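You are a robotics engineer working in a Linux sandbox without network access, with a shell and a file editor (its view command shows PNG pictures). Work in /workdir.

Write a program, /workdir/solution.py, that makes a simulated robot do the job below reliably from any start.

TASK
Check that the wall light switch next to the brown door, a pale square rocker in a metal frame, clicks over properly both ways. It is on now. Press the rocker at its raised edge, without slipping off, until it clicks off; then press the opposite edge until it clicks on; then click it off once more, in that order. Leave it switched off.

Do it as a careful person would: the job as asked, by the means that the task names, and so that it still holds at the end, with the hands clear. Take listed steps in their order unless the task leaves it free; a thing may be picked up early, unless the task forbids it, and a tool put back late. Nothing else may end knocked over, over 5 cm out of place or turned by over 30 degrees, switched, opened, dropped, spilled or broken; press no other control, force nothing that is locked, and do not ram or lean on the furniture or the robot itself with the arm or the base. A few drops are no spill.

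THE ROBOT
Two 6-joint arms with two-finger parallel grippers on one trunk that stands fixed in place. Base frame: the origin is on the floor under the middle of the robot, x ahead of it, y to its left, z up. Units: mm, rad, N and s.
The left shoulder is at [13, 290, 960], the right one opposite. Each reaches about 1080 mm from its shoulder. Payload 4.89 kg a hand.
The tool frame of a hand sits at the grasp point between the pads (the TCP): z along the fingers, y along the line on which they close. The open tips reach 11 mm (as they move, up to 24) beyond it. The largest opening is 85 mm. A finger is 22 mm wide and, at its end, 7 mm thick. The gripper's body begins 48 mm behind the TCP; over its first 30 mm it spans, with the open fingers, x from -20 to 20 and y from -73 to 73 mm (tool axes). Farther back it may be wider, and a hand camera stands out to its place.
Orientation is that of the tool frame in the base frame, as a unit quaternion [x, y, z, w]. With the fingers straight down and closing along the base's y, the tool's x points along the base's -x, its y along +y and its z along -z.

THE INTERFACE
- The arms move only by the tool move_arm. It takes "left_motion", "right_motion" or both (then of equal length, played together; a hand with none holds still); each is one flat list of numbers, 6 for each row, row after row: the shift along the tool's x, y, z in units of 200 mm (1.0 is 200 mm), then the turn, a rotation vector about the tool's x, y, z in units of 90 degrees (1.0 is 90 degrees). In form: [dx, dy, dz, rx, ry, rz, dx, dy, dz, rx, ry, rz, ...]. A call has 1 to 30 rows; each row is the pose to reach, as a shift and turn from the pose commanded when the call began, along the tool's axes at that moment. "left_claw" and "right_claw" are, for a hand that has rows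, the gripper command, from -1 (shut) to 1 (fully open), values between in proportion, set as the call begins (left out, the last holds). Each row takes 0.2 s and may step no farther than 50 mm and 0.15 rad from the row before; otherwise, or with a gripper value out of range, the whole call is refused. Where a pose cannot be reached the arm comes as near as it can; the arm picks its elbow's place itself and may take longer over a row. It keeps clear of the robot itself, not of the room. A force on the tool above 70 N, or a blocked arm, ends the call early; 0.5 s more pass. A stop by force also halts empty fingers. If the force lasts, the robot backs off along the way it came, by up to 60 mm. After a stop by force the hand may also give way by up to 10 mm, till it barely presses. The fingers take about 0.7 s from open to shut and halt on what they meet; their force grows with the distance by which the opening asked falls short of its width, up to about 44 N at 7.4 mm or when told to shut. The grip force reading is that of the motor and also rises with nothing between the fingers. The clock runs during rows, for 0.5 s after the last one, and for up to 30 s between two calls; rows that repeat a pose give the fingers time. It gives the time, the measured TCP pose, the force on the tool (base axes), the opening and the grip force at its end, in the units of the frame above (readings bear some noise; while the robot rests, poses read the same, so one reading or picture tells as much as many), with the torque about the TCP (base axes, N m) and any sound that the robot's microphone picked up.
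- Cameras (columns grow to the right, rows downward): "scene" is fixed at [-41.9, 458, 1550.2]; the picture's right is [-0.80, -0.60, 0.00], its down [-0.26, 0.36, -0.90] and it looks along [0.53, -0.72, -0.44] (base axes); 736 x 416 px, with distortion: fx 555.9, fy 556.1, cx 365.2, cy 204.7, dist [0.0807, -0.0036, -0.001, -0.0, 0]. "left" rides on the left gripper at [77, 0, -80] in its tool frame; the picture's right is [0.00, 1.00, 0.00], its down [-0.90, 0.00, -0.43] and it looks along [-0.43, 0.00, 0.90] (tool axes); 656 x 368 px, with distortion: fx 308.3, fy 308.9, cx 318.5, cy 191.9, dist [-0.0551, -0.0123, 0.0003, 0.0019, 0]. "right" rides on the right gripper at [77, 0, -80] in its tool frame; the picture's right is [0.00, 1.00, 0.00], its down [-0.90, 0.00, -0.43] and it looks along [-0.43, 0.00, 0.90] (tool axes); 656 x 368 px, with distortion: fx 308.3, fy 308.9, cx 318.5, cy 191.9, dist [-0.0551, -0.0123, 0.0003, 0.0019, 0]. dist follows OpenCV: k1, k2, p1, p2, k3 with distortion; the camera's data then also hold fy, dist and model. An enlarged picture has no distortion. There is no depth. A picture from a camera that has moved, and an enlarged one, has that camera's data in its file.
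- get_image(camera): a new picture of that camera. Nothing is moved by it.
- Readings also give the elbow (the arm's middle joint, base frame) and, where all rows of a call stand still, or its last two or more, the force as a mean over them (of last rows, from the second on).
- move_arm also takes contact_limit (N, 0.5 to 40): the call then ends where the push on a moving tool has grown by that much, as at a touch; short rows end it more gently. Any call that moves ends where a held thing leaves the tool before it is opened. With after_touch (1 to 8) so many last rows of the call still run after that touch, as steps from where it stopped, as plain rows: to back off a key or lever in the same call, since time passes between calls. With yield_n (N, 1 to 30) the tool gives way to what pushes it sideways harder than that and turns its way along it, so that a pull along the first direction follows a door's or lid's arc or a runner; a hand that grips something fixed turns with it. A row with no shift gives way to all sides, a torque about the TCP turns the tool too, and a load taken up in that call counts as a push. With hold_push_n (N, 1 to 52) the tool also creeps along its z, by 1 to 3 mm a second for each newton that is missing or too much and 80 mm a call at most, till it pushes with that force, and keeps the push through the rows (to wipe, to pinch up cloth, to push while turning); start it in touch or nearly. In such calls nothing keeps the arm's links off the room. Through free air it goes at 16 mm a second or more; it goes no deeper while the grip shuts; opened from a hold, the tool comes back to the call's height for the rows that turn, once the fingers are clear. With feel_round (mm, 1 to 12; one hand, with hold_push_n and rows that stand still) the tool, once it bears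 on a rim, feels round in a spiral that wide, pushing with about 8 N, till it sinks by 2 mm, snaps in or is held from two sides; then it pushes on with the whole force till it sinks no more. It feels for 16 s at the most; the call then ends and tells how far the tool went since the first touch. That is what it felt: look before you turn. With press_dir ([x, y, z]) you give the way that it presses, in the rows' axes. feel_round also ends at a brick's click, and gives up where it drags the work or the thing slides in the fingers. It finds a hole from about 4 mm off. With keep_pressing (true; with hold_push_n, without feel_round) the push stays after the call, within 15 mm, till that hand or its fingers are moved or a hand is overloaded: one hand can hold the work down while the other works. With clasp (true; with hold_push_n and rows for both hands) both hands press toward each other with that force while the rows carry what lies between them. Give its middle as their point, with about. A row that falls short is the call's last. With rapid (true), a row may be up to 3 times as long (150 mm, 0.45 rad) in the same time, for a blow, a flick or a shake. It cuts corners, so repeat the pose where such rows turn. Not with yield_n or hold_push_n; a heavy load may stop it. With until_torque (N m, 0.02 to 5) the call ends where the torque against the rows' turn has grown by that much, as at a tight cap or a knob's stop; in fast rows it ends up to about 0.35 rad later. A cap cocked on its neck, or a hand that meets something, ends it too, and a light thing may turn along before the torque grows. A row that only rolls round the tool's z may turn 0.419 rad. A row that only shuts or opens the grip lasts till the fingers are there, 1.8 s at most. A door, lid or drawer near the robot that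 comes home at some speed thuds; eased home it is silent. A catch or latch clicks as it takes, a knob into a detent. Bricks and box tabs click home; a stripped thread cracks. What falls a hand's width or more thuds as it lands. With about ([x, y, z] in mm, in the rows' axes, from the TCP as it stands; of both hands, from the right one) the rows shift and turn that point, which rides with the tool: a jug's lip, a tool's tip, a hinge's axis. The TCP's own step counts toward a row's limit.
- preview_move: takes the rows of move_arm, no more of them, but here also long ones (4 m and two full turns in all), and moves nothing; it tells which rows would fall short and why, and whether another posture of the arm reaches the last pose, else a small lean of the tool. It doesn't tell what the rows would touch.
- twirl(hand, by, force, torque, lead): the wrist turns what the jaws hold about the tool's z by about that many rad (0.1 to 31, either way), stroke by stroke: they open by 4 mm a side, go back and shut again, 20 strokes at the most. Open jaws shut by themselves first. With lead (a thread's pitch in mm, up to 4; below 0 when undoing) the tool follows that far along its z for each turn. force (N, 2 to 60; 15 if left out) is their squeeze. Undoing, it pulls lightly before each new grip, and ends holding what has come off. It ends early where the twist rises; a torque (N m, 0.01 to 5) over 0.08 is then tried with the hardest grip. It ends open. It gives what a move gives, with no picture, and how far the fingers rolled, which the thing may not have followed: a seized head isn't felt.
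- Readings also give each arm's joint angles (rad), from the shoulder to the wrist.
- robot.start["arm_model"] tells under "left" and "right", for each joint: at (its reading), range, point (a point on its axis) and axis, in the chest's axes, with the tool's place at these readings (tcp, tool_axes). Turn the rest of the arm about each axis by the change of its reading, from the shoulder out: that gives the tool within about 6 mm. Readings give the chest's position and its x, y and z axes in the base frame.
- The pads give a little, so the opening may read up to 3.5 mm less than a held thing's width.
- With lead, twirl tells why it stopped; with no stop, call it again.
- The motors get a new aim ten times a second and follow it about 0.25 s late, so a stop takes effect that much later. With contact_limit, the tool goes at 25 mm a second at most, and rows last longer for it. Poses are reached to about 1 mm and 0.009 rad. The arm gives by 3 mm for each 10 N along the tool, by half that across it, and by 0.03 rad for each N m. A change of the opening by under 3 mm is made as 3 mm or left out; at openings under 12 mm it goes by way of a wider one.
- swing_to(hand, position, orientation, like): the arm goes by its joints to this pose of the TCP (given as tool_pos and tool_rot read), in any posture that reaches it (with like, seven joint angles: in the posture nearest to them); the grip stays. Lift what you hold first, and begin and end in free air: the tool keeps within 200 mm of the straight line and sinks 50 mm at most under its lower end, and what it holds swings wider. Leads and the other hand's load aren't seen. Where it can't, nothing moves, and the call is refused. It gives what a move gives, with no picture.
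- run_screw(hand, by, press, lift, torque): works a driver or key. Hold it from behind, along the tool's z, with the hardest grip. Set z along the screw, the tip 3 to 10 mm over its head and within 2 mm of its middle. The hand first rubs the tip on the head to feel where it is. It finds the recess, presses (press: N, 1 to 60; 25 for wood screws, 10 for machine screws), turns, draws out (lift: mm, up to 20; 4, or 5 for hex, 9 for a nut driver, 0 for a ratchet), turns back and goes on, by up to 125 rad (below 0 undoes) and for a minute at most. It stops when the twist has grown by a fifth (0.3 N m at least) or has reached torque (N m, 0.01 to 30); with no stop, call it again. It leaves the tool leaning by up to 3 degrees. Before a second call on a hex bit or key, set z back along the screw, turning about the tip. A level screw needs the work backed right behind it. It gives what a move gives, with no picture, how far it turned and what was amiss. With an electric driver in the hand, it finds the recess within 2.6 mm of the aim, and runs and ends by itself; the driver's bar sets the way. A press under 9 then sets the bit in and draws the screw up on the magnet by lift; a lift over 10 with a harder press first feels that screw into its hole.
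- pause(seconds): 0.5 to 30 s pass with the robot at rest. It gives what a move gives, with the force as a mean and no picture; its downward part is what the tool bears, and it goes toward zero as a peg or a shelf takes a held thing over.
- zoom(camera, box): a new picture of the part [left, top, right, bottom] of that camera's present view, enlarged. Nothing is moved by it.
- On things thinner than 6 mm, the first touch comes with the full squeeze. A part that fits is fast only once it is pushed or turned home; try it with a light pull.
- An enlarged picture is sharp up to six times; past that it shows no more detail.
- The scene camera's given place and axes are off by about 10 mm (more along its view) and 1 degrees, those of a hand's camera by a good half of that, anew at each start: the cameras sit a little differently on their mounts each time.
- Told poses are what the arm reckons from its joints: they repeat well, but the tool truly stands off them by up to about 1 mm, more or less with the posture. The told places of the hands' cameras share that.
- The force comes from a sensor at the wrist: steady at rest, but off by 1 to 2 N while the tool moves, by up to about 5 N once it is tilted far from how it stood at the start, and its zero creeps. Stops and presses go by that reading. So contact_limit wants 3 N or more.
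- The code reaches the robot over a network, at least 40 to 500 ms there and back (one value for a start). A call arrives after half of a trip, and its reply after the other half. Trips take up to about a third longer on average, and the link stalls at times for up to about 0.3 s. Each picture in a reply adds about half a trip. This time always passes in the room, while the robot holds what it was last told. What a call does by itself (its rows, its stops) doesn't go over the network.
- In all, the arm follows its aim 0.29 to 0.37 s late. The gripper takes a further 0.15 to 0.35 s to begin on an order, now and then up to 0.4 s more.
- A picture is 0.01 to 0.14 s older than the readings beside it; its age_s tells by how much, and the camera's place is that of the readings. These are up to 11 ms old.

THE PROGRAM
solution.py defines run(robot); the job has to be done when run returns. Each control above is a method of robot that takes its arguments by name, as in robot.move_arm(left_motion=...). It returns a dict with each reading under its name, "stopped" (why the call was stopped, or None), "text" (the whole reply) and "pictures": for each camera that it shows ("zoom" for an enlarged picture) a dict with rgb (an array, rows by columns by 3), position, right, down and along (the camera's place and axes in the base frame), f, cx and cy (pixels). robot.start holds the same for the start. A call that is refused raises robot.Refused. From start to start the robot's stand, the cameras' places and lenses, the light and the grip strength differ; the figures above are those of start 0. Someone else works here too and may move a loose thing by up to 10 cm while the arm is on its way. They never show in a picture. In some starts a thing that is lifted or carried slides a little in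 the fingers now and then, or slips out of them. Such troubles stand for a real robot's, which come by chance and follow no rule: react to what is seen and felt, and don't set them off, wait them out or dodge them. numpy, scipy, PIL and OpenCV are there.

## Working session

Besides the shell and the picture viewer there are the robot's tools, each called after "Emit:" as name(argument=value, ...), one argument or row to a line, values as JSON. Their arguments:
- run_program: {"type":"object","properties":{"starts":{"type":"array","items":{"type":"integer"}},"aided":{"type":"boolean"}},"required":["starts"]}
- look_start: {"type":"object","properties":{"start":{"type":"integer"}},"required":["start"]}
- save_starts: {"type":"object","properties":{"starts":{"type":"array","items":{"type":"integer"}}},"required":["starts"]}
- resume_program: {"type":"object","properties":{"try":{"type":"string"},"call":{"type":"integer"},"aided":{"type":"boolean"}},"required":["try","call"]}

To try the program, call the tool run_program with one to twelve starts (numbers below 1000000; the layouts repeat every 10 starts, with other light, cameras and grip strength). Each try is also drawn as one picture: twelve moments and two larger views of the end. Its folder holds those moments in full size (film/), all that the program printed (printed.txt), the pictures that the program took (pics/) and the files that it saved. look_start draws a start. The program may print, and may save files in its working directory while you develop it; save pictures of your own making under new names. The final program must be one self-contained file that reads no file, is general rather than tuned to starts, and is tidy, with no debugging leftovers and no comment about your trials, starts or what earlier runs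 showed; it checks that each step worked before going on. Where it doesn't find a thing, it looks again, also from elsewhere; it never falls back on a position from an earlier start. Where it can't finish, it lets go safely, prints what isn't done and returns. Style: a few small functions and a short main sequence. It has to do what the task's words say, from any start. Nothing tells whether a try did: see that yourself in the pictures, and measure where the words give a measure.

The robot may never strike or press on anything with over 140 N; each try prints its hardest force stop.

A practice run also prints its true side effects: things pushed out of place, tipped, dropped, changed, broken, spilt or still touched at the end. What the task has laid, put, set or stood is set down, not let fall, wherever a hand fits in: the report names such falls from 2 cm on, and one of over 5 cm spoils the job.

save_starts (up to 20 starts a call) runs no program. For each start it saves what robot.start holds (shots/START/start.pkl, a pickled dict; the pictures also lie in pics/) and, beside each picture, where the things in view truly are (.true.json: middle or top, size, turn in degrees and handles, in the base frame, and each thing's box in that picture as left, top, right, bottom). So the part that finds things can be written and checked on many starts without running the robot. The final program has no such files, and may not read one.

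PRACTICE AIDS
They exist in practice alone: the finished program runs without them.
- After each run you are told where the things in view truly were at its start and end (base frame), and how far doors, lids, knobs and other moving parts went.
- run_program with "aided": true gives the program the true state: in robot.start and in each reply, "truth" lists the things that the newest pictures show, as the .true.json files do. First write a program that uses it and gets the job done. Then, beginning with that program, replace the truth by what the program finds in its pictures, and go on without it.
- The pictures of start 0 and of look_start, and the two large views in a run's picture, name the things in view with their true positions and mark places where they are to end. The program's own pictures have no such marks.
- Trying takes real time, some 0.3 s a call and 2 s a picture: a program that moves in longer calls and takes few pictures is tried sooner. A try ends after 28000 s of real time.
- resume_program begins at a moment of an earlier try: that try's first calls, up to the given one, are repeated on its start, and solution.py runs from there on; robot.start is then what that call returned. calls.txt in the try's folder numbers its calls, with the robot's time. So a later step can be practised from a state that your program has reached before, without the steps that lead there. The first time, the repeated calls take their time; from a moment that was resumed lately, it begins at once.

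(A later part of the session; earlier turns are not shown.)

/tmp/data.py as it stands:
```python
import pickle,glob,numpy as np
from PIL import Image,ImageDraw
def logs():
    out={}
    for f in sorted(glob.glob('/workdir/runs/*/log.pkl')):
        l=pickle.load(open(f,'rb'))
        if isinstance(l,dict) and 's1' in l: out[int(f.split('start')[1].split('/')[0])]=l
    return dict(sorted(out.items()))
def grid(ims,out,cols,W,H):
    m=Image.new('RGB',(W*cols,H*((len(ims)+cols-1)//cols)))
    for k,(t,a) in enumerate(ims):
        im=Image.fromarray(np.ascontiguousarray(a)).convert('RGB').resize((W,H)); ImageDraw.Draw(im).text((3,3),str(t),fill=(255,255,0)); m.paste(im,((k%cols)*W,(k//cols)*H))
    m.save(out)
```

```bash
cd /workdir; cat > solution.py <<'E'
"""Checks a wall rocker switch by clicking it off, on and off with the left hand's shut fingers.

The hand camera sees the rocker from two sides, which gives its place and its raised edge.
It is measured anew after every press, to make sure that it has tipped over.
Units are mm, rad and N.
"""
from collections import namedtuple

import cv2
import numpy as np
from scipy.ndimage import map_coordinates
from scipy.spatial.transform import Rotation

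AHEAD, LEFT, UP = np.eye(3)
FINGERS_DOWN = np.diag([-1.0, 1.0, -1.0])
PITCH = np.radians(65)  # up from fingers down: the hand camera then looks level

# The shut fingertips, in the tool frame.
TIP_PRESSING = np.array([-11.0, 0.0, 24.0])  # the edge that leads when the hand faces a wall
TIP_SEEN = np.array([9.4, 0.0, 23.3])  # the edge that the camera sees
TIP_SEEN_WIDTH = 11.6

DRAWN_IN_X = 320.0  # the hands stay this near the body until the wall has been measured
PARKED_Y = -330.0
SEARCH_SPOTS = [(30, 1220), (30, 1360), (30, 1080), (230, 1220), (-70, 1290), (230, 1360)]  # y, z
CLOSE_SPOTS = [(70, 0, 60), (80, 20, 75), (90, -20, 65)]  # back, left and up from the rocker

EDGE_SHARE = 0.72  # where to press, from the rocker's middle (0) to its very rim (1)
STANDOFF = 14.0
PRESS_FORCES = (6, 10, 15)

Rocker = namedtuple("Rocker", "middle inward raised light")


class NotDone(Exception):
    """A step could not be carried out."""


def unit(vector):
    return vector / np.linalg.norm(vector)


def facing(inward):
    """The tool's orientation for looking at, and pressing on, a wall that lies along inward."""
    yaw = np.arctan2(inward[1], inward[0])
    return Rotation.from_euler("yz", [-PITCH, yaw]).as_matrix() @ FINGERS_DOWN


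class Hand:
    """One arm, with its last readings and the correction of its camera's place."""

    def __init__(self, robot, side):
        self.robot, self.side = robot, side
        self.camera_shift = np.zeros(3)
        self.read(robot.start)

    def read(self, reply):
        self.pos = np.array(reply[f"{self.side}_tool_pos"])
        self.rot = Rotation.from_quat(reply[f"{self.side}_tool_rot"]).as_matrix()
        self.gap = reply[f"{self.side}_finger_gap"]

    def play(self, shifts, turns, **options):
        """Runs rows of shifts and turns that are given along the base axes."""
        rows = np.hstack([shifts @ self.rot / 200, turns @ self.rot / (np.pi / 2)])
        reply = self.robot.move_arm(**{f"{self.side}_motion": rows.ravel().tolist()}, **options)
        self.read(reply)
        return reply

    def move(self, pos, rot, **options):
        """Goes straight through free air and comes to rest; tells how far from pos it ends."""
        shift, turn = pos - self.pos, Rotation.from_matrix(rot @ self.rot.T).as_rotvec()
        count = int(max(np.linalg.norm(shift) / 30, np.linalg.norm(turn) / 0.12)) + 1
        shares = np.r_[np.arange(1, count + 1) / count, 1, 1][:, None]
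        reply = self.play(shares * shift, shares * turn, **options)
        if reply["stopped"]:
            raise NotDone(f"the {self.side} arm was stopped: {reply['stopped']}")
        return np.linalg.norm(pos - self.pos)

    def draw_in(self, **options):
        self.move(np.r_[DRAWN_IN_X, self.pos[1:]], self.rot, **options)

    def look(self):
        return self.robot.get_image(camera=self.side)["pictures"][self.side]

    def zoom(self, picture, middle, reach):
        """An enlarged picture of the pixels within reach of middle in the given picture."""
        size = picture["rgb"].shape[1::-1]
        box = np.clip([middle - reach, middle + reach], 0, size).astype(int)
        return self.robot.zoom(camera=self.side, box=box.ravel().tolist())["pictures"]["zoom"]


# Pictures

def grey(picture):
    return cv2.GaussianBlur(picture["rgb"].astype(np.float32).mean(axis=2), (0, 0), 1.2)


def camera_axes(picture):
    return np.array([picture["right"], picture["down"], picture["along"]])


def rays(picture, pixels):
    """The directions in which pixels are seen, in base axes, scaled to a depth of 1."""
    lens = np.array([[picture["f"], 0, picture["cx"]],
                     [0, picture.get("fy", picture["f"]), picture["cy"]], [0, 0, 1]])
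    dist = np.array(picture.get("dist", np.zeros(5)), float)
    flat = cv2.undistortPoints(pixels.reshape(-1, 1, 2).astype(float), lens, dist)[:, 0]
    return np.c_[flat, np.ones(len(flat))] @ camera_axes(picture)


def across_sides(image, quad, count):
    """For each side of a quad, lines of count points that cross it outward, and their greys."""
    reach = max(3, 0.06 * np.sqrt(cv2.contourArea(quad.astype(np.float32))))
    for a, b in zip(quad, np.roll(quad, -1, axis=0)):
        outward = unit(np.array([b[1] - a[1], a[0] - b[0]]))
        feet = a + np.linspace(0.1, 0.9, 25)[:, None, None] * (b - a)
        points = feet + np.linspace(-reach, reach, count)[:, None] * outward
        yield points, map_coordinates(image, [points[..., 1], points[..., 0]], order=1, mode="nearest")


def contrast(image, quad):
    """By what share the quad is paler than its surround, on its weakest side."""
    return min(1 - greys[:, 1].mean() / greys[:, 0].mean() for _, greys in across_sides(image, quad, 2))


def fit_corners(image, quad):
    """The corners between lines fitted to the steepest fall of brightness on each side."""
    lines = []
    for points, greys in across_sides(image, quad, 81):
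        steepest = cv2.GaussianBlur(np.gradient(greys, axis=1), (9, 1), 2).argmin(axis=1)
        edge = points[np.arange(len(points)), steepest].astype(np.float32)
        dx, dy, x, y = cv2.fitLine(edge, cv2.DIST_HUBER, 0, 0.01, 0.01).ravel().astype(float)
        lines.append(np.cross([x, y, 1], [x + dx, y + dy, 1]))
    corners = np.cross(np.roll(lines, 1, axis=0), lines)
    return corners[:, :2] / corners[:, 2:]


def pale_quads(image):
    """Roughly square patches, each paler than some grey level, clockwise from the top left."""
    for level in np.linspace(*np.percentile(image, [2, 99.9]), 60):
        mask = (image > level).astype(np.uint8)
        for outline in cv2.findContours(mask, cv2.RETR_LIST, cv2.CHAIN_APPROX_SIMPLE)[0]:
            area = cv2.contourArea(outline)
            if 300 < area < image.size / 3:
                short, long = sorted(cv2.minAreaRect(outline)[1])
                if area > 0.85 * short * long and long < 1.7 * short:
                    points = outline[:, 0].astype(float)
                    yield points[(points @ [[-1, 1, 1, -1], [-1, -1, 1, 1]]).argmax(axis=0)]


def find_rocker(picture):
    """The corner pixels of a pale rocker within a darker frame, or None."""
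    image = grey(picture)
    quad = max(pale_quads(image), key=lambda quad: contrast(image, quad), default=None)
    if quad is None or contrast(image, quad) < 0.08:
        return None
    return fit_corners(image, quad)


def find_fingertips(picture):
    """The two end corners of the dark fingers that rise from the picture's foot, or None."""
    image = grey(picture)
    labels = cv2.connectedComponents((image < 0.7 * np.percentile(image, 75)).astype(np.uint8))[1]
    if not labels[-1].any():
        return None
    fingers = labels == np.bincount(labels[-1][labels[-1] > 0]).argmax()
    top = np.argmax(fingers.sum(axis=1) > 10)
    rows = np.arange(top + 4, top + 19)
    if rows[-1] >= len(fingers):
        return None
    flanks = fingers[rows].argmax(axis=1), fingers.shape[1] - fingers[rows, ::-1].argmax(axis=1)
    return np.array([[np.polyval(np.polyfit(rows, flank, 1), top), top] for flank in flanks]) - 0.5


# Measuring

def sight_rocker(hand):
    """The camera's place, its rays to the rocker's corners and the light's level, or None."""
    picture = hand.look()
    corners = find_rocker(picture)
    if corners is None:
        return None
    enlarged = hand.zoom(picture, corners.mean(axis=0), 0.9 * np.ptp(corners, axis=0).max())
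    corners = find_rocker(enlarged)
    if corners is None:
        return None
    place = enlarged["position"] + hand.rot @ hand.camera_shift
    return place, rays(enlarged, corners), picture["rgb"].mean()


def triangulate(places, directions):
    """The point nearest to some rays, and by how far they miss it."""
    across = [np.eye(3) - np.outer(unit(way), unit(way)) for way in directions]
    point = np.linalg.solve(sum(across), sum(m @ place for m, place in zip(across, places)))
    return point, max(np.linalg.norm(m @ (point - place)) for m, place in zip(across, places))


def stereo(hand, spot, inward):
    """The rocker as seen from either side of spot, or None if the two views make no rocker."""
    sights = []
    for side in (-60, 60):
        hand.move(spot + side * np.cross(UP, inward), facing(inward))
        sights.append(sight_rocker(hand))
        if sights[-1] is None:
            return None
    places, directions, lights = zip(*sights)
    (a, b, c, d), misses = zip(*(triangulate(places, pair) for pair in zip(*directions)))
    width, height = (b - a + c - d) / 2, (d - a + c - b) / 2
    inward = unit(np.cross(width, UP))
    lean = height @ inward
    sized = all(25 < np.linalg.norm(side) < 80 for side in (width, height))
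    if max(misses) > 3 or not sized or not 2 < abs(lean) < 20 or inward[0] < 0.8:
        return None
    return Rocker((a + b + c + d) / 4, inward, -np.sign(lean) * height / 2, np.mean(lights))


def close_spots(rocker):
    """Places near the rocker from which the fingers don't hide it."""
    axes = np.array([-rocker.inward, np.cross(UP, rocker.inward), UP])
    return rocker.middle + CLOSE_SPOTS @ axes


def locate(hand, spots, inward):
    """The rocker, from the first of the spots that shows it."""
    for spot in spots:
        rocker = stereo(hand, spot, inward)
        if rocker:
            return rocker
    raise NotDone("the rocker could not be made out")


def calibrate_camera(hand, rocker):
    """Corrects the camera's place on the hand by where it sees the fingertips, against the wall."""
    for spot in close_spots(rocker):
        hand.move(spot - 75 * np.cross(UP, rocker.inward), facing(rocker.inward))
        tip = hand.pos + hand.rot @ TIP_SEEN
        picture = hand.look()
        right, down, depth = camera_axes(picture) @ (tip - picture["position"])
        pixel = picture["f"] * np.array([right, down]) / depth + [picture["cx"], picture["cy"]]
        enlarged = hand.zoom(picture, pixel, 55)
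        corners = find_fingertips(enlarged)
        if corners is not None:
            a, b = rays(enlarged, corners)
            seen = enlarged["position"] + (a + b) / 2 * TIP_SEEN_WIDTH / np.linalg.norm(a - b)
            if np.linalg.norm(tip - seen) < 30:
                hand.camera_shift = (tip - seen) @ hand.rot
                return
    raise NotDone("the camera could not make out the fingertips")


# Acting

def get_ready(hand, other):
    """Parks the other hand to the side; draws this one in and shuts it."""
    other.move(np.array([DRAWN_IN_X, PARKED_Y, other.pos[2]]), other.rot)
    hand.draw_in(**{f"{hand.side}_claw": -1})
    hand.read(hand.robot.pause(seconds=1.5))
    if hand.gap > 3:
        raise NotDone("the fingers did not shut")


def press(hand, rocker, force):
    """Pushes the raised edge straight in until it bears, and backs off; tells if it clicked."""
    rot = facing(rocker.inward)
    start = rocker.middle + EDGE_SHARE * rocker.raised - STANDOFF * rocker.inward - rot @ TIP_PRESSING
    if not any(hand.move(start, rot) < 2 for _ in range(3)):
        raise NotDone("the hand could not be placed before the rocker")
    depths = np.r_[1:27, 23, 18, 12, 6]
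    shifts = np.outer(depths, rocker.inward)
    reply = hand.play(shifts, np.zeros_like(shifts), contact_limit=force, after_touch=4)
    return "click" in str(reply.get("heard"))


def click_over(hand, rocker, state):
    """Presses until the rocker is seen to have tipped over; gives it as it then stands."""
    for force in PRESS_FORCES:
        clicked = press(hand, rocker, force)
        before, rocker = rocker, locate(hand, close_spots(rocker), rocker.inward)
        if rocker.raised @ before.raised < 0:
            edge = "upper" if before.raised[2] > 0 else "lower"
            print(f"Switched {state} at the {edge} edge: {'a' if clicked else 'no'} click heard, "
                  f"the room is {rocker.light / before.light:.2f} times as bright.")
            return rocker
    raise NotDone("the rocker does not tip over")


def run(robot):
    hand = Hand(robot, "left")
    steps = ["off", "on", "off"]
    try:
        get_ready(hand, Hand(robot, "right"))
        rocker = locate(hand, [np.array([DRAWN_IN_X, y, z]) for y, z in SEARCH_SPOTS], AHEAD)
        calibrate_camera(hand, rocker)
        rocker = locate(hand, close_spots(rocker), rocker.inward)
        while steps:
            rocker = click_over(hand, rocker, steps[0])
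            steps.pop(0)
    except (NotDone, robot.Refused) as why:
        print(f"Not done: switching {', then '.join(steps)} ({why}).")
    try:
        hand.draw_in()
    except (NotDone, robot.Refused) as why:
        print(f"Not done: drawing the hand back ({why}).")
E
python3 - <<'E'
import sys; sys.path[:0]=['/tmp','/workdir']
from data import *; import solution as S
np.set_printoptions(suppress=True,precision=1)
print(S.facing(S.AHEAD).round(3), S.facing(S.unit(np.array([1,.2,0])))[:,2].round(3))
for s,l in logs().items():
    print(s,[S.find_rocker(l[k]) is not None for k in l if k not in('c','tip','tip_z')].count(False), S.find_fingertips(l['tip_z']).ravel())
E
```

```text
[[-0.4  0.   0.9]
 [ 0.   1.   0. ]
 [-0.9  0.  -0.4]] [ 0.9  0.2 -0.4]
1 0 [201.5 201.5 325.5 201.5]
2 0 [309.5 279.5 450.2 279.5]
3 0 [206.5 192.5 349.5 192.5]
4 0 [234.5 214.5 379.9 214.5]
5 0 [211.1 163.5 353.4 163.5]
6 0 [207.4 204.5 351.5 204.5]
7 0 [190.8 176.5 338.9 176.5]
8 0 [239.8 236.5 372.6 236.5]
9 0 [259.4 213.5 390.6 213.5]
10 0 [279.5 252.5 418.2 252.5]
11 0 [309.2 120.5 442.9 120.5]
12 0 [241.1 215.5 378.6 215.5]
```

Emit:
run_program(
  starts=[20,21,22],
)

```text
start 20: the program ran to its end; ended at 59 s after 43 calls; force stops 0; side effects: none; picture: runs/007_start20/film.png
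truly, at the start (base frame, mm): light switch rocker middle [485.0, 0.0, 1143.0], turned to 7.0 degrees (shut -7.0, open 7.0)
truly, at the end (base frame, mm): light switch rocker middle [485.0, 0.0, 1143.0], turned to -7.0 degrees (shut -7.0, open 7.0)
truly, parts that move: light switch rocker turns from -7 (shut) to 7 (open) degrees: 7 at the start, -7 to 7 on the way, -7 at the end
Switched off at the upper edge: a click heard, the room is 0.56 times as bright.
Switched on at the lower edge: a click heard, the room is 1.78 times as bright.
Switched off at the upper edge: a click heard, the room is 0.52 times as bright.

start 21: the program ran to its end; ended at 76 s after 43 calls; force stops 0; side effects: none; picture: runs/007_start21/film.png
truly, at the start (base frame, mm): light switch rocker middle [535.0, 0.0, 1143.0], turned to 7.0 degrees (shut -7.0, open 7.0)
truly, at the end (base frame, mm): light switch rocker middle [535.0, 0.0, 1143.0], turned to -7.0 degrees (shut -7.0, open 7.0)
truly, parts that move: light switch rocker turns from -7 (shut) to 7 (open) degrees: 7 at the start, -7 to 7 on the way, -7 at the end
Switched off at the upper edge: a click heard, the room is 0.57 times as bright.
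Switched on at the lower edge: a click heard, the room is 1.72 times as bright.
Switched off at the upper edge: a click heard, the room is 0.62 times as bright.

start 22: the program ran to its end; ended at 64 s after 43 calls; force stops 0; side effects: none; picture: runs/007_start22/film.png
truly, at the start (base frame, mm): light switch rocker middle [534.0, 50.0, 1143.0], turned to 7.0 degrees (shut -7.0, open 7.0)
truly, at the end (base frame, mm): light switch rocker middle [534.0, 50.0, 1143.0], turned to -7.0 degrees (shut -7.0, open 7.0)
truly, parts that move: light switch rocker turns from -7 (shut) to 7 (open) degrees: 7 at the start, -7 to 7 on the way, -7 at the end
Switched off at the upper edge: a click heard, the room is 0.51 times as bright.
Switched on at the lower edge: a click heard, the room is 1.84 times as bright.
Switched off at the upper edge: a click heard, the room is 0.57 times as bright.
```

View /workdir/runs/007_start20/film.png

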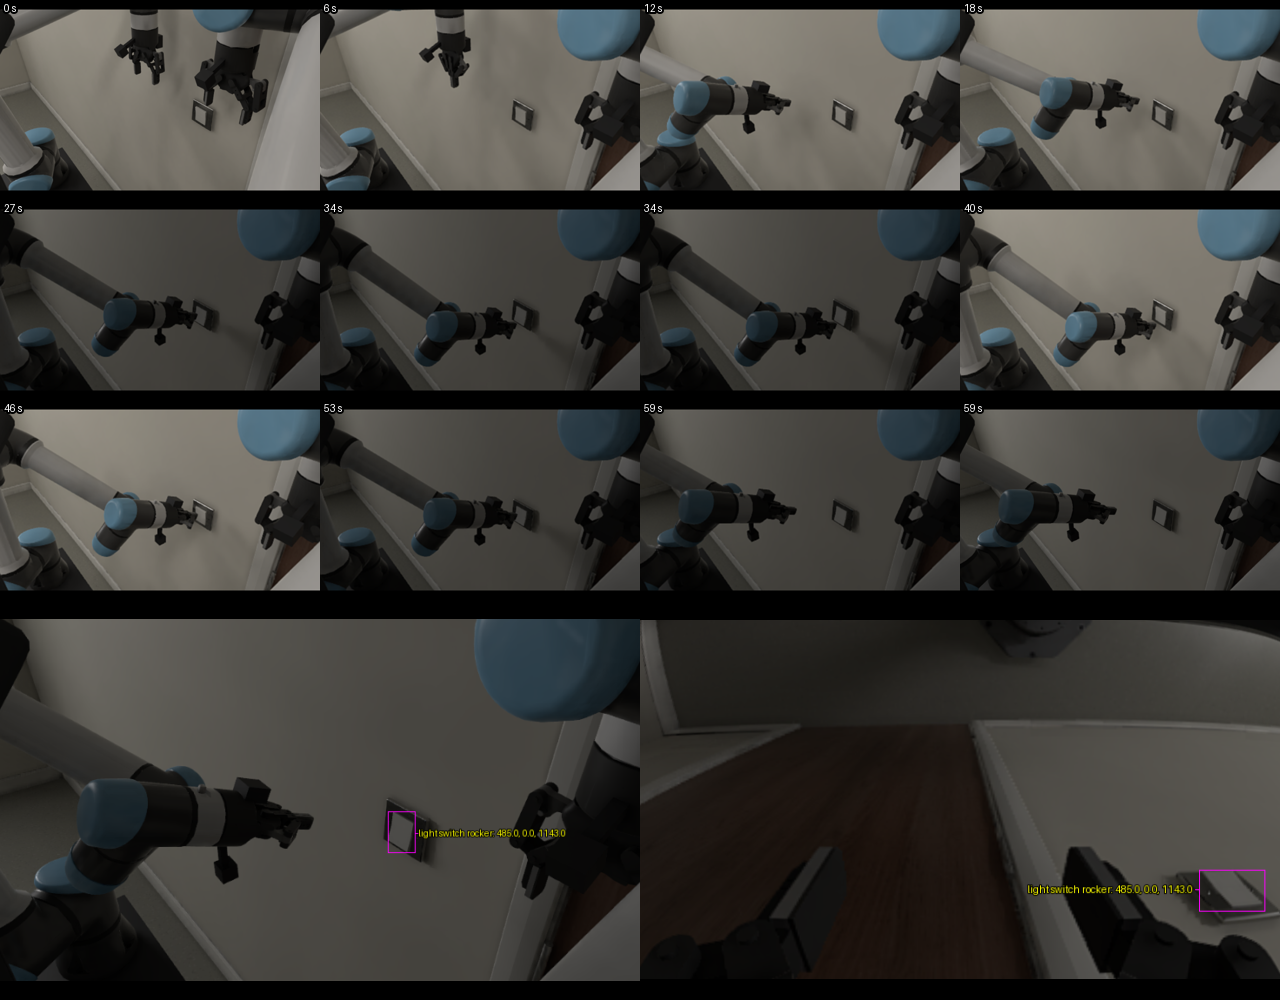

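```bash
cd /workdir; cut -c1-170 runs/007_start20/calls.txt | head -60
```

```text
1 2.4 s move_arm
2 3.9 s move_arm
3 6.0 s pause
4 9.2 s move_arm
5 9.2 s get_image
6 9.4 s zoom
7 11.7 s move_arm
8 11.7 s get_image
9 11.9 s zoom
10 14.5 s move_arm
11 14.6 s get_image
12 14.7 s zoom
13 16.1 s move_arm
14 16.2 s get_image
15 16.4 s zoom
16 18.4 s move_arm
17 18.5 s get_image
18 18.7 s zoom
19 20.6 s move_arm
20 27.0 s move_arm
21 28.7 s move_arm
22 28.8 s get_image
23 29.0 s zoom
24 31.2 s move_arm
25 31.3 s get_image
26 31.5 s zoom
27 33.5 s move_arm
28 39.9 s move_arm
29 41.9 s move_arm
30 42.0 s get_image
31 42.1 s zoom
32 44.4 s move_arm
33 44.5 s get_image
34 44.6 s zoom
35 46.5 s move_arm
36 52.9 s move_arm
37 54.7 s move_arm
38 54.7 s get_image
39 54.9 s zoom
40 57.2 s move_arm
41 57.2 s get_image
42 57.4 s zoom
43 59.5 s move_arm
```

```bash
cd /workdir; cp solution.py clean.py; cat >> solution.py <<'E'


np.set_printoptions(suppress=True, precision=1, linewidth=200)
def run(robot):
    c = np.array(robot.start["truth"][0]["centre"])
    hand = Hand(robot, "left")
    get_ready(hand, Hand(robot, "right"))
    found = None
    for y, z in SEARCH_SPOTS:
        r = stereo(hand, np.array([DRAWN_IN_X, y, z]), AHEAD)
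        print("search", y, z, "short", hand.pos - [DRAWN_IN_X, y + 60, z], None if r is None else (r.middle - c, r.raised))
        found = found or r
    hand.move(np.array([DRAWN_IN_X, 30, 1220]), facing(AHEAD))
    calibrate_camera(hand, found); print("shift", hand.camera_shift)
    for spot in close_spots(found):
        r = stereo(hand, spot, found.inward)
        print("close", None if r is None else (r.middle - c, r.raised, np.degrees(r.inward[1]).round(1)))
    rocker = locate(hand, close_spots(found), found.inward)
    play = hand.play
    def spy(shifts, turns, **o):
        if "after_touch" not in o:
            return play(shifts, turns, **o)
        tip = lambda: hand.pos + hand.rot @ TIP_PRESSING - c
        a = tip()
        reply = play(shifts[:-4], turns[:-4], contact_limit=o["contact_limit"])
        print("press from", a, "to", tip(), "force", reply["left_force"], reply["stopped"], reply.get("heard"))
        hand.move(hand.pos - 20 * AHEAD, hand.rot)
        return reply
    hand.play = spy
    for s in ("off", "on", "off"):
        rocker = click_over(hand, rocker, s)
    hand.draw_in()
E
```

```text
(no output)
```

Emit:
run_program(
  starts=[13,14,15,16,18,19],
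  aided=true,
)

```text
start 13: the program ran to its end; ended at 97 s after 82 calls; force stops 0; side effects: none; picture: runs/008_start13/film.png
truly, at the start (base frame, mm): light switch rocker middle [485.0, 0.0, 1143.0], turned to 7.0 degrees (shut -7.0, open 7.0)
truly, at the end (base frame, mm): light switch rocker middle [485.0, 0.0, 1143.0], turned to -7.0 degrees (shut -7.0, open 7.0)
truly, parts that move: light switch rocker turns from -7 (shut) to 7 (open) degrees: 7 at the start, -7 to 7 on the way, -7 at the end
search 30 1220 short [0.4 0.4 0.4] (array([-1. , -5.3,  3. ]), array([-3.4, -0.1, 28.4]))
search 30 1360 short [  -0.3 -119.4    0. ] None
search 30 1080 short [  -0.4 -120.4    0.1] None
search 230 1220 short [-0.6 -0.5  0.1] None
search -70 1290 short [ 0.3  0.2 -0.4] (array([-3.4, -5.4,  3.4]), array([-4.1,  0. , 29.3]))
search 230 1360 short [  -0.4 -119.7    0.1] None
shift [0.3 7.1 4. ]
close (array([0.6, 1.4, 0.6]), array([-3.5,  0. , 28.2]), np.float64(-2.1))
close (array([0.8, 1.6, 0.6]), array([-3.7,  0.1, 28.5]), np.float64(-3.1))
close (array([0. , 1.4, 0.7]), array([-3.7,  0.1, 28.2]), np.float64(-1.5))
press from [-16.1   2.   21.7] to [ 0.1  1.2 22.3] force [0.8, -1.5, -2.8] stopped in row 20 (left hand): the force on the tool changed by as much as was asked; the commanded pose now lies on the row's line, as far along as the tool got click
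Switched off at the upper edge: a click heard, the room is 0.56 times as bright.
press from [-15.    1.8 -19.9] to [  0.1   1.8 -19.2] force [1.2, -1.3, -3.4] stopped in row 19 (left hand): the force on the tool changed by as much as was asked; the commanded pose now lies on the row's line, as far along as the tool got click
Switched on at the lower edge: a click heard, the room is 1.83 times as bright.
press from [-15.8   2.5  21.2] to [ 0.1  1.6 21.2] force [1.0, -1.7, -2.8] stopped in row 20 (left hand): the force on the tool changed by as much as was asked; the commanded pose now lies on the row's line, as far along as the tool got click
Switched off at the upper edge: a click heard, the room is 0.56 times as bright.

start 14: the program ran to its end; ended at 98 s after 83 calls; force stops 0; side effects: none; picture: runs/008_start14/film.png
truly, at the start (base frame, mm): light switch rocker middle [535.0, 0.0, 1143.0], turned to 7.0 degrees (shut -7.0, open 7.0)
truly, at the end (base frame, mm): light switch rocker middle [535.0, 0.0, 1143.0], turned to -7.0 degrees (shut -7.0, open 7.0)
truly, parts that move: light switch rocker turns from -7 (shut) to 7 (open) degrees: 7 at the start, -7 to 7 on the way, -7 at the end
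search 30 1220 short [ 0.2 -0.2  0.5] (array([-15.7,   3.3,   1.9]), array([-3.5, -0. , 28.3]))
search 30 1360 short [   0.  -119.2    0.4] None
search 30 1080 short [  -0.1 -119.2    0.1] None
search 230 1220 short [0.4 0.2 0.2] (array([-13.1,   2.6,   2.3]), array([-3.5, -0. , 28.4]))
search -70 1290 short [0.1 0.1 0. ] (array([-16.7,   3.2,   2.1]), array([-3.8,  0. , 29. ]))
search 230 1360 short [  -0.3 -120.6    0.2] None
shift [-5.4 -2.8 16.2]
close (array([ 1.3,  0.3, -0.9]), array([-3.7,  0.1, 28.3]), np.float64(-2.8))
close (array([ 1.8,  0.1, -1. ]), array([-4.3,  0.4, 28.7]), np.float64(-2.8))
close (array([ 0.7,  0.2, -0.7]), array([-3.6,  0.1, 28.2]), np.float64(-2.0))
press from [-15.1   0.6  19.2] to [ 0.6 -0.3 19.3] force [0.5, -2.5, 1.9] stopped in row 19 (left hand): the force on the tool changed by as much as was asked; the commanded pose now lies on the row's line, as far along as the tool got click
Switched off at the upper edge: a click heard, the room is 0.50 times as bright.
press from [-15.3   1.5 -21.5] to [  0.4   0.5 -21.1] force [0.6, -2.4, 1.2] stopped in row 20 (left hand): the force on the tool changed by as much as was asked; the commanded pose now lies on the row's line, as far along as the tool got click
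Switched on at the lower edge: a click heard, the room is 1.97 times as bright.
press from [-15.1   0.8  19.1] to [ 0.5  0.1 19.4] force [0.1, -2.3, 1.7] stopped in row 20 (left hand): the force on the tool changed by as much as was asked; the commanded pose now lies on the row's line, as far along as the tool got click
Switched off at the upper edge: a click heard, the room is 0.55 times as bright.

start 15: the program ran to its end; ended at 95 s after 86 calls; force stops 0; side effects: none; picture: runs/008_start15/film.png
truly, at the start (base frame, mm): light switch rocker middle [535.0, 50.0, 1143.0], turned to 7.0 degrees (shut -7.0, open 7.0)
truly, at the end (base frame, mm): light switch rocker middle [535.0, 50.0, 1143.0], turned to -7.0 degrees (shut -7.0, open 7.0)
truly, parts that move: light switch rocker turns from -7 (shut) to 7 (open) degrees: 7 at the start, -7 to 7 on the way, -7 at the end
search 30 1220 short [0.1 0.  0.2] (array([1.1, 1.8, 3.1]), array([-3.6,  0.2, 28.1]))
search 30 1360 short [   0.5 -120.    -0.1] None
search 30 1080 short [ 0.2 -0.1  0.2] None
search 230 1220 short [-0.8 -0.2  0.7] (array([6.3, 0.9, 4.2]), array([-3.2,  0.1, 28.5]))
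search -70 1290 short [ 0.2 -0.1 -0.1] (array([-1.1,  0.6,  3.2]), array([-2.7,  0.7, 28.6]))
search 230 1360 short [   1.2 -120.4   -0.3] None
shift [ 4.7 -1.1 -1.7]
close (array([-1.2,  0.2, -0. ]), array([-3.3,  0.2, 28.3]), np.float64(-2.1))
close (array([-1.4,  0.1,  0.1]), array([-3.4,  0.3, 28.5]), np.float64(-3.1))
close (array([-2.5,  0.1,  0. ]), array([-3.5,  0.3, 28.2]), np.float64(-1.2))
press from [-17.8   0.7  20.9] to [ 0.4  0.1 21.2] force [-4.5, 1.0, -0.6] stopped in row 22 (left hand): the force on the tool changed by as much as was asked; the commanded pose now lies on the row's line, as far along as the tool got click
Switched off at the upper edge: a click heard, the room is 0.54 times as bright.
press from [-18.1  -0.  -20.1] to [  0.4  -0.3 -20. ] force [-2.6, 1.4, -1.0] stopped in row 22 (left hand): the force on the tool changed by as much as was asked; the commanded pose now lies on the row's line, as far along as the tool got click
Switched on at the lower edge: a click heard, the room is 1.82 times as bright.
press from [-17.8   1.   20.5] to [ 0.2  0.7 20.7] force [-3.2, 1.2, -0.6] stopped in row 22 (left hand): the force on the tool changed by as much as was asked; the commanded pose now lies on the row's line, as far along as the tool got click
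Switched off at the upper edge: a click heard, the room is 0.56 times as bright.

start 16: the program ran to its end; ended at 106 s after 82 calls; force stops 0; side effects: none; picture: runs/008_start16/film.png
truly, at the start (base frame, mm): light switch rocker middle [485.0, 0.0, 1143.0], turned to 7.0 degrees (shut -7.0, open 7.0)
truly, at the end (base frame, mm): light switch rocker middle [485.0, 0.0, 1143.0], turned to -7.0 degrees (shut -7.0, open 7.0)
truly, parts that move: light switch rocker turns from -7 (shut) to 7 (open) degrees: 7 at the start, -7 to 7 on the way, -7 at the end
search 30 1220 short [0.1 0.  0.5] (array([-1.7,  3.4,  0.2]), array([-3.5,  0.2, 28.4]))
search 30 1360 short [  -0.9 -119.2    0.3] None
search 30 1080 short [   0.9 -118.9    0.4] None
search 230 1220 short [0.3 0.1 0.9] None
search -70 1290 short [-0.1 -0.3  0.8] (array([-2.8,  2.4,  0.4]), array([-3.6,  0.2, 29.2]))
search 230 1360 short [   0.1 -120.    -0.3] None
shift [-0.2 -3.7  2.3]
close (array([ 0.8, -0.1, -0.4]), array([-3.4,  0.2, 28.3]), np.float64(-3.4))
close (array([ 0.9, -0.4, -0.2]), array([-2.8, -0.1, 28.4]), np.float64(-3.6))
close (array([ 0.3, -0.4, -0.5]), array([-3.3,  0.2, 28.2]), np.float64(-2.3))
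press from [-16.    1.   20.5] to [ 0.2 -0.1 20.3] force [-0.3, 1.6, 1.3] stopped in row 20 (left hand): the force on the tool changed by as much as was asked; the commanded pose now lies on the row's line, as far along as the tool got click
Switched off at the upper edge: a click heard, the room is 0.52 times as bright.
press from [-16.5   0.4 -19.7] to [ -0.1  -0.5 -19.2] force [-0.4, 1.0, 0.6] stopped in row 20 (left hand): the force on the tool changed by as much as was asked; the commanded pose now lies on the row's line, as far along as the tool got click
Switched on at the lower edge: a click heard, the room is 1.96 times as bright.
press from [-16.3   1.1  20.2] to [ 0.1  0.5 20.5] force [-0.6, 0.7, 0.6] stopped in row 20 (left hand): the force on the tool changed by as much as was asked; the commanded pose now lies on the row's line, as far along as the tool got click
Switched off at the upper edge: a click heard, the room is 0.51 times as bright.

start 18: the program ran to its end; ended at 121 s after 86 calls; force stops 0; side effects: none; picture: runs/008_start18/film.png
truly, at the start (base frame, mm): light switch rocker middle [534.0, 50.0, 1143.0], turned to 7.0 degrees (shut -7.0, open 7.0)
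truly, at the end (base frame, mm): light switch rocker middle [534.0, 50.0, 1143.0], turned to -7.0 degrees (shut -7.0, open 7.0)
truly, parts that move: light switch rocker turns from -7 (shut) to 7 (open) degrees: 7 at the start, -7 to 7 on the way, -7 at the end
search 30 1220 short [0.3 0.1 0.1] (array([ 3.7, -1.4, -3.2]), array([-3.8, -0.1, 28.3]))
search 30 1360 short [  -0.5 -121.    -0.8] None
search 30 1080 short [1.1 0.3 0.1] None
search 230 1220 short [ 0.  -0.7 -0.2] (array([ 2.5, -0.7, -4.2]), array([-3.6, -0. , 28.4]))
search -70 1290 short [ 0.   0.6 -0.1] (array([ 3.3, -1.5, -1.8]), array([-2.7,  0.5, 28.6]))
search 230 1360 short [  -0.3 -120.4   -0.4] None
shift [-1.   0.  -4.6]
close (array([-0.2,  0. , -0.4]), array([-3.5, -0.1, 28.2]), np.float64(-4.0))
close (array([-0.1,  0.1, -0.7]), array([-3.9,  0.1, 28.6]), np.float64(-4.6))
close (array([-0.5, -0.1, -0.2]), array([-3.4, -0.1, 28.2]), np.float64(-3.2))
press from [-16.9   1.6  19.5] to [ 0.4 -0.  20.1] force [0.2, -1.8, -3.9] stopped in row 21 (left hand): the force on the tool changed by as much as was asked; the commanded pose now lies on the row's line, as far along as the tool got click
Switched off at the upper edge: a click heard, the room is 0.51 times as bright.
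press from [-16.6   1.  -20.1] to [  0.7  -0.2 -19.9] force [0.3, -1.5, -3.2] stopped in row 21 (left hand): the force on the tool changed by as much as was asked; the commanded pose now lies on the row's line, as far along as the tool got click
Switched on at the lower edge: a click heard, the room is 1.91 times as bright.
press from [-16.3   0.7  20.2] to [ 0.5 -0.  20.6] force [0.0, -1.4, -2.9] stopped in row 20 (left hand): the force on the tool changed by as much as was asked; the commanded pose now lies on the row's line, as far along as the tool got click
Switched off at the upper edge: a click heard, the room is 0.51 times as bright.

start 19: the program ran to its end; ended at 106 s after 83 calls; force stops 0; side effects: none; picture: runs/008_start19/film.png
truly, at the start (base frame, mm): light switch rocker middle [485.0, 0.0, 1143.0], turned to 7.0 degrees (shut -7.0, open 7.0)
truly, at the end (base frame, mm): light switch rocker middle [485.0, 0.0, 1143.0], turned to -7.0 degrees (shut -7.0, open 7.0)
truly, parts that move: light switch rocker turns from -7 (shut) to 7 (open) degrees: 7 at the start, -7 to 7 on the way, -7 at the end
search 30 1220 short [ 0.3 -0.2 -0.1] (array([1.2, 1. , 1.5]), array([-3.6, -0.1, 28.3]))
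search 30 1360 short [   0.3 -120.1    0. ] None
search 30 1080 short [  -0.2 -119.7    0.3] None
search 230 1220 short [ 0.9 -0.3  0.6] (array([ 4.7, -0.2,  0.2]), array([-3.3, -0.1, 28.6]))
search -70 1290 short [-0.1  0.  -0.1] (array([0.3, 1.2, 2.1]), array([-3.6, -0.1, 29.2]))
search 230 1360 short [  -0.3 -120.     1. ] None
shift [2.2 0.4 0. ]
close (array([ 0.5,  1. , -0.2]), array([-3.3, -0.1, 28.2]), np.float64(-2.6))
close (array([ 1.4,  1.1, -0.4]), array([-3.6, -0. , 28.6]), np.float64(-3.5))
close (array([ 0.1,  0.9, -0. ]), array([-3.3, -0.2, 28.1]), np.float64(-1.9))
press from [-15.    1.2  20.2] to [ 1.   0.5 20.5] force [-3.2, 1.2, -0.4] stopped in row 20 (left hand): the force on the tool changed by as much as was asked; the commanded pose now lies on the row's line, as far along as the tool got click
Switched off at the upper edge: a click heard, the room is 0.60 times as bright.
press from [-15.4   2.1 -20.4] to [  0.9   1.5 -20.2] force [-2.3, 1.1, -1.0] stopped in row 20 (left hand): the force on the tool changed by as much as was asked; the commanded pose now lies on the row's line, as far along as the tool got click
Switched on at the lower edge: a click heard, the room is 1.85 times as bright.
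press from [-15.3   1.4  20.1] to [ 1.   0.7 20.6] force [-2.6, 1.3, -0.4] stopped in row 20 (left hand): the force on the tool changed by as much as was asked; the commanded pose now lies on the row's line, as far along as the tool got click
Switched off at the upper edge: a click heard, the room is 0.53 times as bright.
```

```bash
cd /workdir; cp clean.py solution.py; python3 - <<'E'
s=open('solution.py').read()
s=s.replace('''    depths = np.r_[1:27, 23, 18, 12, 6]
    shifts = np.outer(depths, rocker.inward)
    reply = hand.play(shifts, np.zeros_like(shifts), contact_limit=force, after_touch=4)
''','''    creep_in, back_off = np.arange(1, 27), [23, 18, 12, 6]
    shifts = np.outer(np.r_[creep_in, back_off], rocker.inward)
    reply = hand.play(shifts, np.zeros_like(shifts), contact_limit=force, after_touch=len(back_off))
''')
s=s.replace('''Rocker = namedtuple(''','''# inward points into the wall, raised from the middle to the raised rim; light is the mean grey.
Rocker = namedtuple(''')
open('solution.py','w').write(s)
E
python3 -m py_compile solution.py && tail -25 solution.py
```

```text
        if rocker.raised @ before.raised < 0:
            edge = "upper" if before.raised[2] > 0 else "lower"
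            print(f"Switched {state} at the {edge} edge: {'a' if clicked else 'no'} click heard, "
                  f"the room is {rocker.light / before.light:.2f} times as bright.")
            return rocker
    raise NotDone("the rocker does not tip over")


def run(robot):
    hand = Hand(robot, "left")
    steps = ["off", "on", "off"]
    try:
        get_ready(hand, Hand(robot, "right"))
        rocker = locate(hand, [np.array([DRAWN_IN_X, y, z]) for y, z in SEARCH_SPOTS], AHEAD)
        calibrate_camera(hand, rocker)
        rocker = locate(hand, close_spots(rocker), rocker.inward)
        while steps:
            rocker = click_over(hand, rocker, steps[0])
            steps.pop(0)
    except (NotDone, robot.Refused) as why:
        print(f"Not done: switching {', then '.join(steps)} ({why}).")
    try:
        hand.draw_in()
    except (NotDone, robot.Refused) as why:
        print(f"Not done: drawing the hand back ({why}).")
```

Emit:
run_program(
  starts=[1030,2141,3252,4363,5474,6585,7696,8707,9818,10929,123450,654321],
)

```text
start 1030: the program ran to its end; ended at 69 s after 43 calls; force stops 0; side effects: none; picture: runs/009_start1030/film.png
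truly, at the start (base frame, mm): light switch rocker middle [485.0, 0.0, 1143.0], turned to 7.0 degrees (shut -7.0, open 7.0)
truly, at the end (base frame, mm): light switch rocker middle [485.0, 0.0, 1143.0], turned to -7.0 degrees (shut -7.0, open 7.0)
truly, parts that move: light switch rocker turns from -7 (shut) to 7 (open) degrees: 7 at the start, -7 to 7 on the way, -7 at the end
Switched off at the upper edge: a click heard, the room is 0.58 times as bright.
Switched on at the lower edge: a click heard, the room is 1.79 times as bright.
Switched off at the upper edge: a click heard, the room is 0.58 times as bright.

start 2141: the program ran to its end; ended at 66 s after 43 calls; force stops 0; side effects: none; picture: runs/009_start2141/film.png
truly, at the start (base frame, mm): light switch rocker middle [535.0, 0.0, 1143.0], turned to 7.0 degrees (shut -7.0, open 7.0)
truly, at the end (base frame, mm): light switch rocker middle [535.0, 0.0, 1143.0], turned to -7.0 degrees (shut -7.0, open 7.0)
truly, parts that move: light switch rocker turns from -7 (shut) to 7 (open) degrees: 7 at the start, -7 to 7 on the way, -7 at the end
Switched off at the upper edge: a click heard, the room is 0.53 times as bright.
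Switched on at the lower edge: a click heard, the room is 1.80 times as bright.
Switched off at the upper edge: a click heard, the room is 0.56 times as bright.

start 3252: the program ran to its end; ended at 61 s after 43 calls; force stops 0; side effects: none; picture: runs/009_start3252/film.png
truly, at the start (base frame, mm): light switch rocker middle [535.0, 50.0, 1143.0], turned to 7.0 degrees (shut -7.0, open 7.0)
truly, at the end (base frame, mm): light switch rocker middle [535.0, 50.0, 1143.0], turned to -7.0 degrees (shut -7.0, open 7.0)
truly, parts that move: light switch rocker turns from -7 (shut) to 7 (open) degrees: 7 at the start, -7 to 7 on the way, -7 at the end
Switched off at the upper edge: a click heard, the room is 0.51 times as bright.
Switched on at the lower edge: a click heard, the room is 1.86 times as bright.
Switched off at the upper edge: a click heard, the room is 0.52 times as bright.

start 4363: the program ran to its end; ended at 70 s after 43 calls; force stops 0; side effects: none; picture: runs/009_start4363/film.png
truly, at the start (base frame, mm): light switch rocker middle [485.0, 0.0, 1143.0], turned to 7.0 degrees (shut -7.0, open 7.0)
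truly, at the end (base frame, mm): light switch rocker middle [485.0, 0.0, 1143.0], turned to -7.0 degrees (shut -7.0, open 7.0)
truly, parts that move: light switch rocker turns from -7 (shut) to 7 (open) degrees: 7 at the start, -7 to 7 on the way, -7 at the end
Switched off at the upper edge: a click heard, the room is 0.52 times as bright.
Switched on at the lower edge: a click heard, the room is 2.00 times as bright.
Switched off at the upper edge: a click heard, the room is 0.50 times as bright.

start 5474: the program ran to its end; ended at 71 s after 43 calls; force stops 0; side effects: none; picture: runs/009_start5474/film.png
truly, at the start (base frame, mm): light switch rocker middle [535.0, 0.0, 1143.0], turned to 7.0 degrees (shut -7.0, open 7.0)
truly, at the end (base frame, mm): light switch rocker middle [535.0, 0.0, 1143.0], turned to -7.0 degrees (shut -7.0, open 7.0)
truly, parts that move: light switch rocker turns from -7 (shut) to 7 (open) degrees: 7 at the start, -7 to 7 on the way, -7 at the end
Switched off at the upper edge: a click heard, the room is 0.54 times as bright.
Switched on at the lower edge: a click heard, the room is 1.93 times as bright.
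Switched off at the upper edge: a click heard, the room is 0.55 times as bright.

start 6585: the program ran to its end; ended at 70 s after 43 calls; force stops 0; side effects: none; picture: runs/009_start6585/film.png
truly, at the start (base frame, mm): light switch rocker middle [535.0, 50.0, 1143.0], turned to 7.0 degrees (shut -7.0, open 7.0)
truly, at the end (base frame, mm): light switch rocker middle [535.0, 50.0, 1143.0], turned to -7.0 degrees (shut -7.0, open 7.0)
truly, parts that move: light switch rocker turns from -7 (shut) to 7 (open) degrees: 7 at the start, -7 to 7 on the way, -7 at the end
Switched off at the upper edge: a click heard, the room is 0.62 times as bright.
Switched on at the lower edge: a click heard, the room is 1.76 times as bright.
Switched off at the upper edge: a click heard, the room is 0.53 times as bright.

start 7696: the program ran to its end; ended at 60 s after 43 calls; force stops 0; side effects: none; picture: runs/009_start7696/film.png
truly, at the start (base frame, mm): light switch rocker middle [485.0, 0.0, 1143.0], turned to 7.0 degrees (shut -7.0, open 7.0)
truly, at the end (base frame, mm): light switch rocker middle [485.0, 0.0, 1143.0], turned to -7.0 degrees (shut -7.0, open 7.0)
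truly, parts that move: light switch rocker turns from -7 (shut) to 7 (open) degrees: 7 at the start, -7 to 7 on the way, -7 at the end
Switched off at the upper edge: a click heard, the room is 0.57 times as bright.
Switched on at the lower edge: a click heard, the room is 1.87 times as bright.
Switched off at the upper edge: a click heard, the room is 0.57 times as bright.

start 8707: the program ran to its end; ended at 64 s after 43 calls; force stops 0; side effects: none; picture: runs/009_start8707/film.png
truly, at the start (base frame, mm): light switch rocker middle [535.0, 0.0, 1143.0], turned to 7.0 degrees (shut -7.0, open 7.0)
truly, at the end (base frame, mm): light switch rocker middle [535.0, 0.0, 1143.0], turned to -7.0 degrees (shut -7.0, open 7.0)
truly, parts that move: light switch rocker turns from -7 (shut) to 7 (open) degrees: 7 at the start, -7 to 7 on the way, -7 at the end
Switched off at the upper edge: a click heard, the room is 0.56 times as bright.
Switched on at the lower edge: a click heard, the room is 2.00 times as bright.
Switched off at the upper edge: a click heard, the room is 0.53 times as bright.

start 9818: the program ran to its end; ended at 58 s after 43 calls; force stops 0; side effects: none; picture: runs/009_start9818/film.png
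truly, at the start (base frame, mm): light switch rocker middle [535.0, 50.0, 1143.0], turned to 7.0 degrees (shut -7.0, open 7.0)
truly, at the end (base frame, mm): light switch rocker middle [535.0, 50.0, 1143.0], turned to -7.0 degrees (shut -7.0, open 7.0)
truly, parts that move: light switch rocker turns from -7 (shut) to 7 (open) degrees: 7 at the start, -7 to 7 on the way, -7 at the end
Switched off at the upper edge: a click heard, the room is 0.49 times as bright.
Switched on at the lower edge: a click heard, the room is 1.88 times as bright.
Switched off at the upper edge: a click heard, the room is 0.58 times as bright.

start 10929: the program ran to its end; ended at 56 s after 43 calls; force stops 0; side effects: none; picture: runs/009_start10929/film.png
truly, at the start (base frame, mm): light switch rocker middle [485.0, 0.0, 1143.0], turned to 7.0 degrees (shut -7.0, open 7.0)
truly, at the end (base frame, mm): light switch rocker middle [485.0, 0.0, 1143.0], turned to -7.0 degrees (shut -7.0, open 7.0)
truly, parts that move: light switch rocker turns from -7 (shut) to 7 (open) degrees: 7 at the start, -7 to 7 on the way, -7 at the end
Switched off at the upper edge: a click heard, the room is 0.53 times as bright.
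Switched on at the lower edge: a click heard, the room is 1.94 times as bright.
Switched off at the upper edge: a click heard, the room is 0.51 times as bright.

start 123450: the program ran to its end; ended at 65 s after 43 calls; force stops 0; side effects: none; picture: runs/009_start123450/film.png
truly, at the start (base frame, mm): light switch rocker middle [485.0, 0.0, 1143.0], turned to 7.0 degrees (shut -7.0, open 7.0)
truly, at the end (base frame, mm): light switch rocker middle [485.0, 0.0, 1143.0], turned to -7.0 degrees (shut -7.0, open 7.0)
truly, parts that move: light switch rocker turns from -7 (shut) to 7 (open) degrees: 7 at the start, -7 to 7 on the way, -7 at the end
Switched off at the upper edge: a click heard, the room is 0.53 times as bright.
Switched on at the lower edge: a click heard, the room is 1.88 times as bright.
Switched off at the upper edge: a click heard, the room is 0.52 times as bright.

start 654321: the program ran to its end; ended at 72 s after 43 calls; force stops 0; side effects: none; picture: runs/009_start654321/film.png
truly, at the start (base frame, mm): light switch rocker middle [535.0, 0.0, 1143.0], turned to 7.0 degrees (shut -7.0, open 7.0)
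truly, at the end (base frame, mm): light switch rocker middle [535.0, 0.0, 1143.0], turned to -7.0 degrees (shut -7.0, open 7.0)
truly, parts that move: light switch rocker turns from -7 (shut) to 7 (open) degrees: 7 at the start, -7 to 7 on the way, -7 at the end
Switched off at the upper edge: a click heard, the room is 0.59 times as bright.
Switched on at the lower edge: a click heard, the room is 1.79 times as bright.
Switched off at the upper edge: a click heard, the room is 0.55 times as bright.
```

```bash
cd /workdir; python3 - <<'E'
import sys,glob; sys.path[:0]=['/tmp','/workdir']
from data import *; import solution as S, cv2
ims=[]
for d in sorted(glob.glob('runs/009_*')):
    z=sorted(glob.glob(d+'/pics/*zoom.png'))
    for name,f in zip(('start','press 1','press 2','press 3'),z[4::2]):
        ims.append((d.split('start')[1]+' '+name,np.array(Image.open(f).convert('RGB'))[:,130:526]))
grid(ims,'/tmp/a.png',8,240,226)
rng=np.random.default_rng(0)
for gain,noise,blur in ((1,0,0),(.5,4,1.5),(1.8,6,2.5),(.35,3,1)):
    bad=n=0; worst=0
    for s,l in logs().items():
        for k in l:
            if k in('c','tip','tip_z'): continue
            p=dict(l[k]); ref=S.find_rocker(p); a=p['rgb'].astype(np.float32)
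            if blur: a=cv2.GaussianBlur(a,(0,0),blur)
            p['rgb']=np.clip(a*gain+rng.normal(0,noise+1e-9,a.shape),0,255).astype(np.uint8)
            q=S.find_rocker(p); n+=1
            if q is None: bad+=1
            else: worst=max(worst,np.abs(q-ref).max()/np.ptp(ref,axis=0).max()*56)
    print(gain,noise,blur,'missed',bad,'of',n,'worst corner shift mm %.1f'%worst)
E
```

```text
1 0 0 missed 0 of 120 worst corner shift mm 0.9
0.5 4 1.5 missed 0 of 120 worst corner shift mm 1.4
1.8 6 2.5 missed 0 of 120 worst corner shift mm 1.5
0.35 3 1 missed 0 of 120 worst corner shift mm 1.4
```

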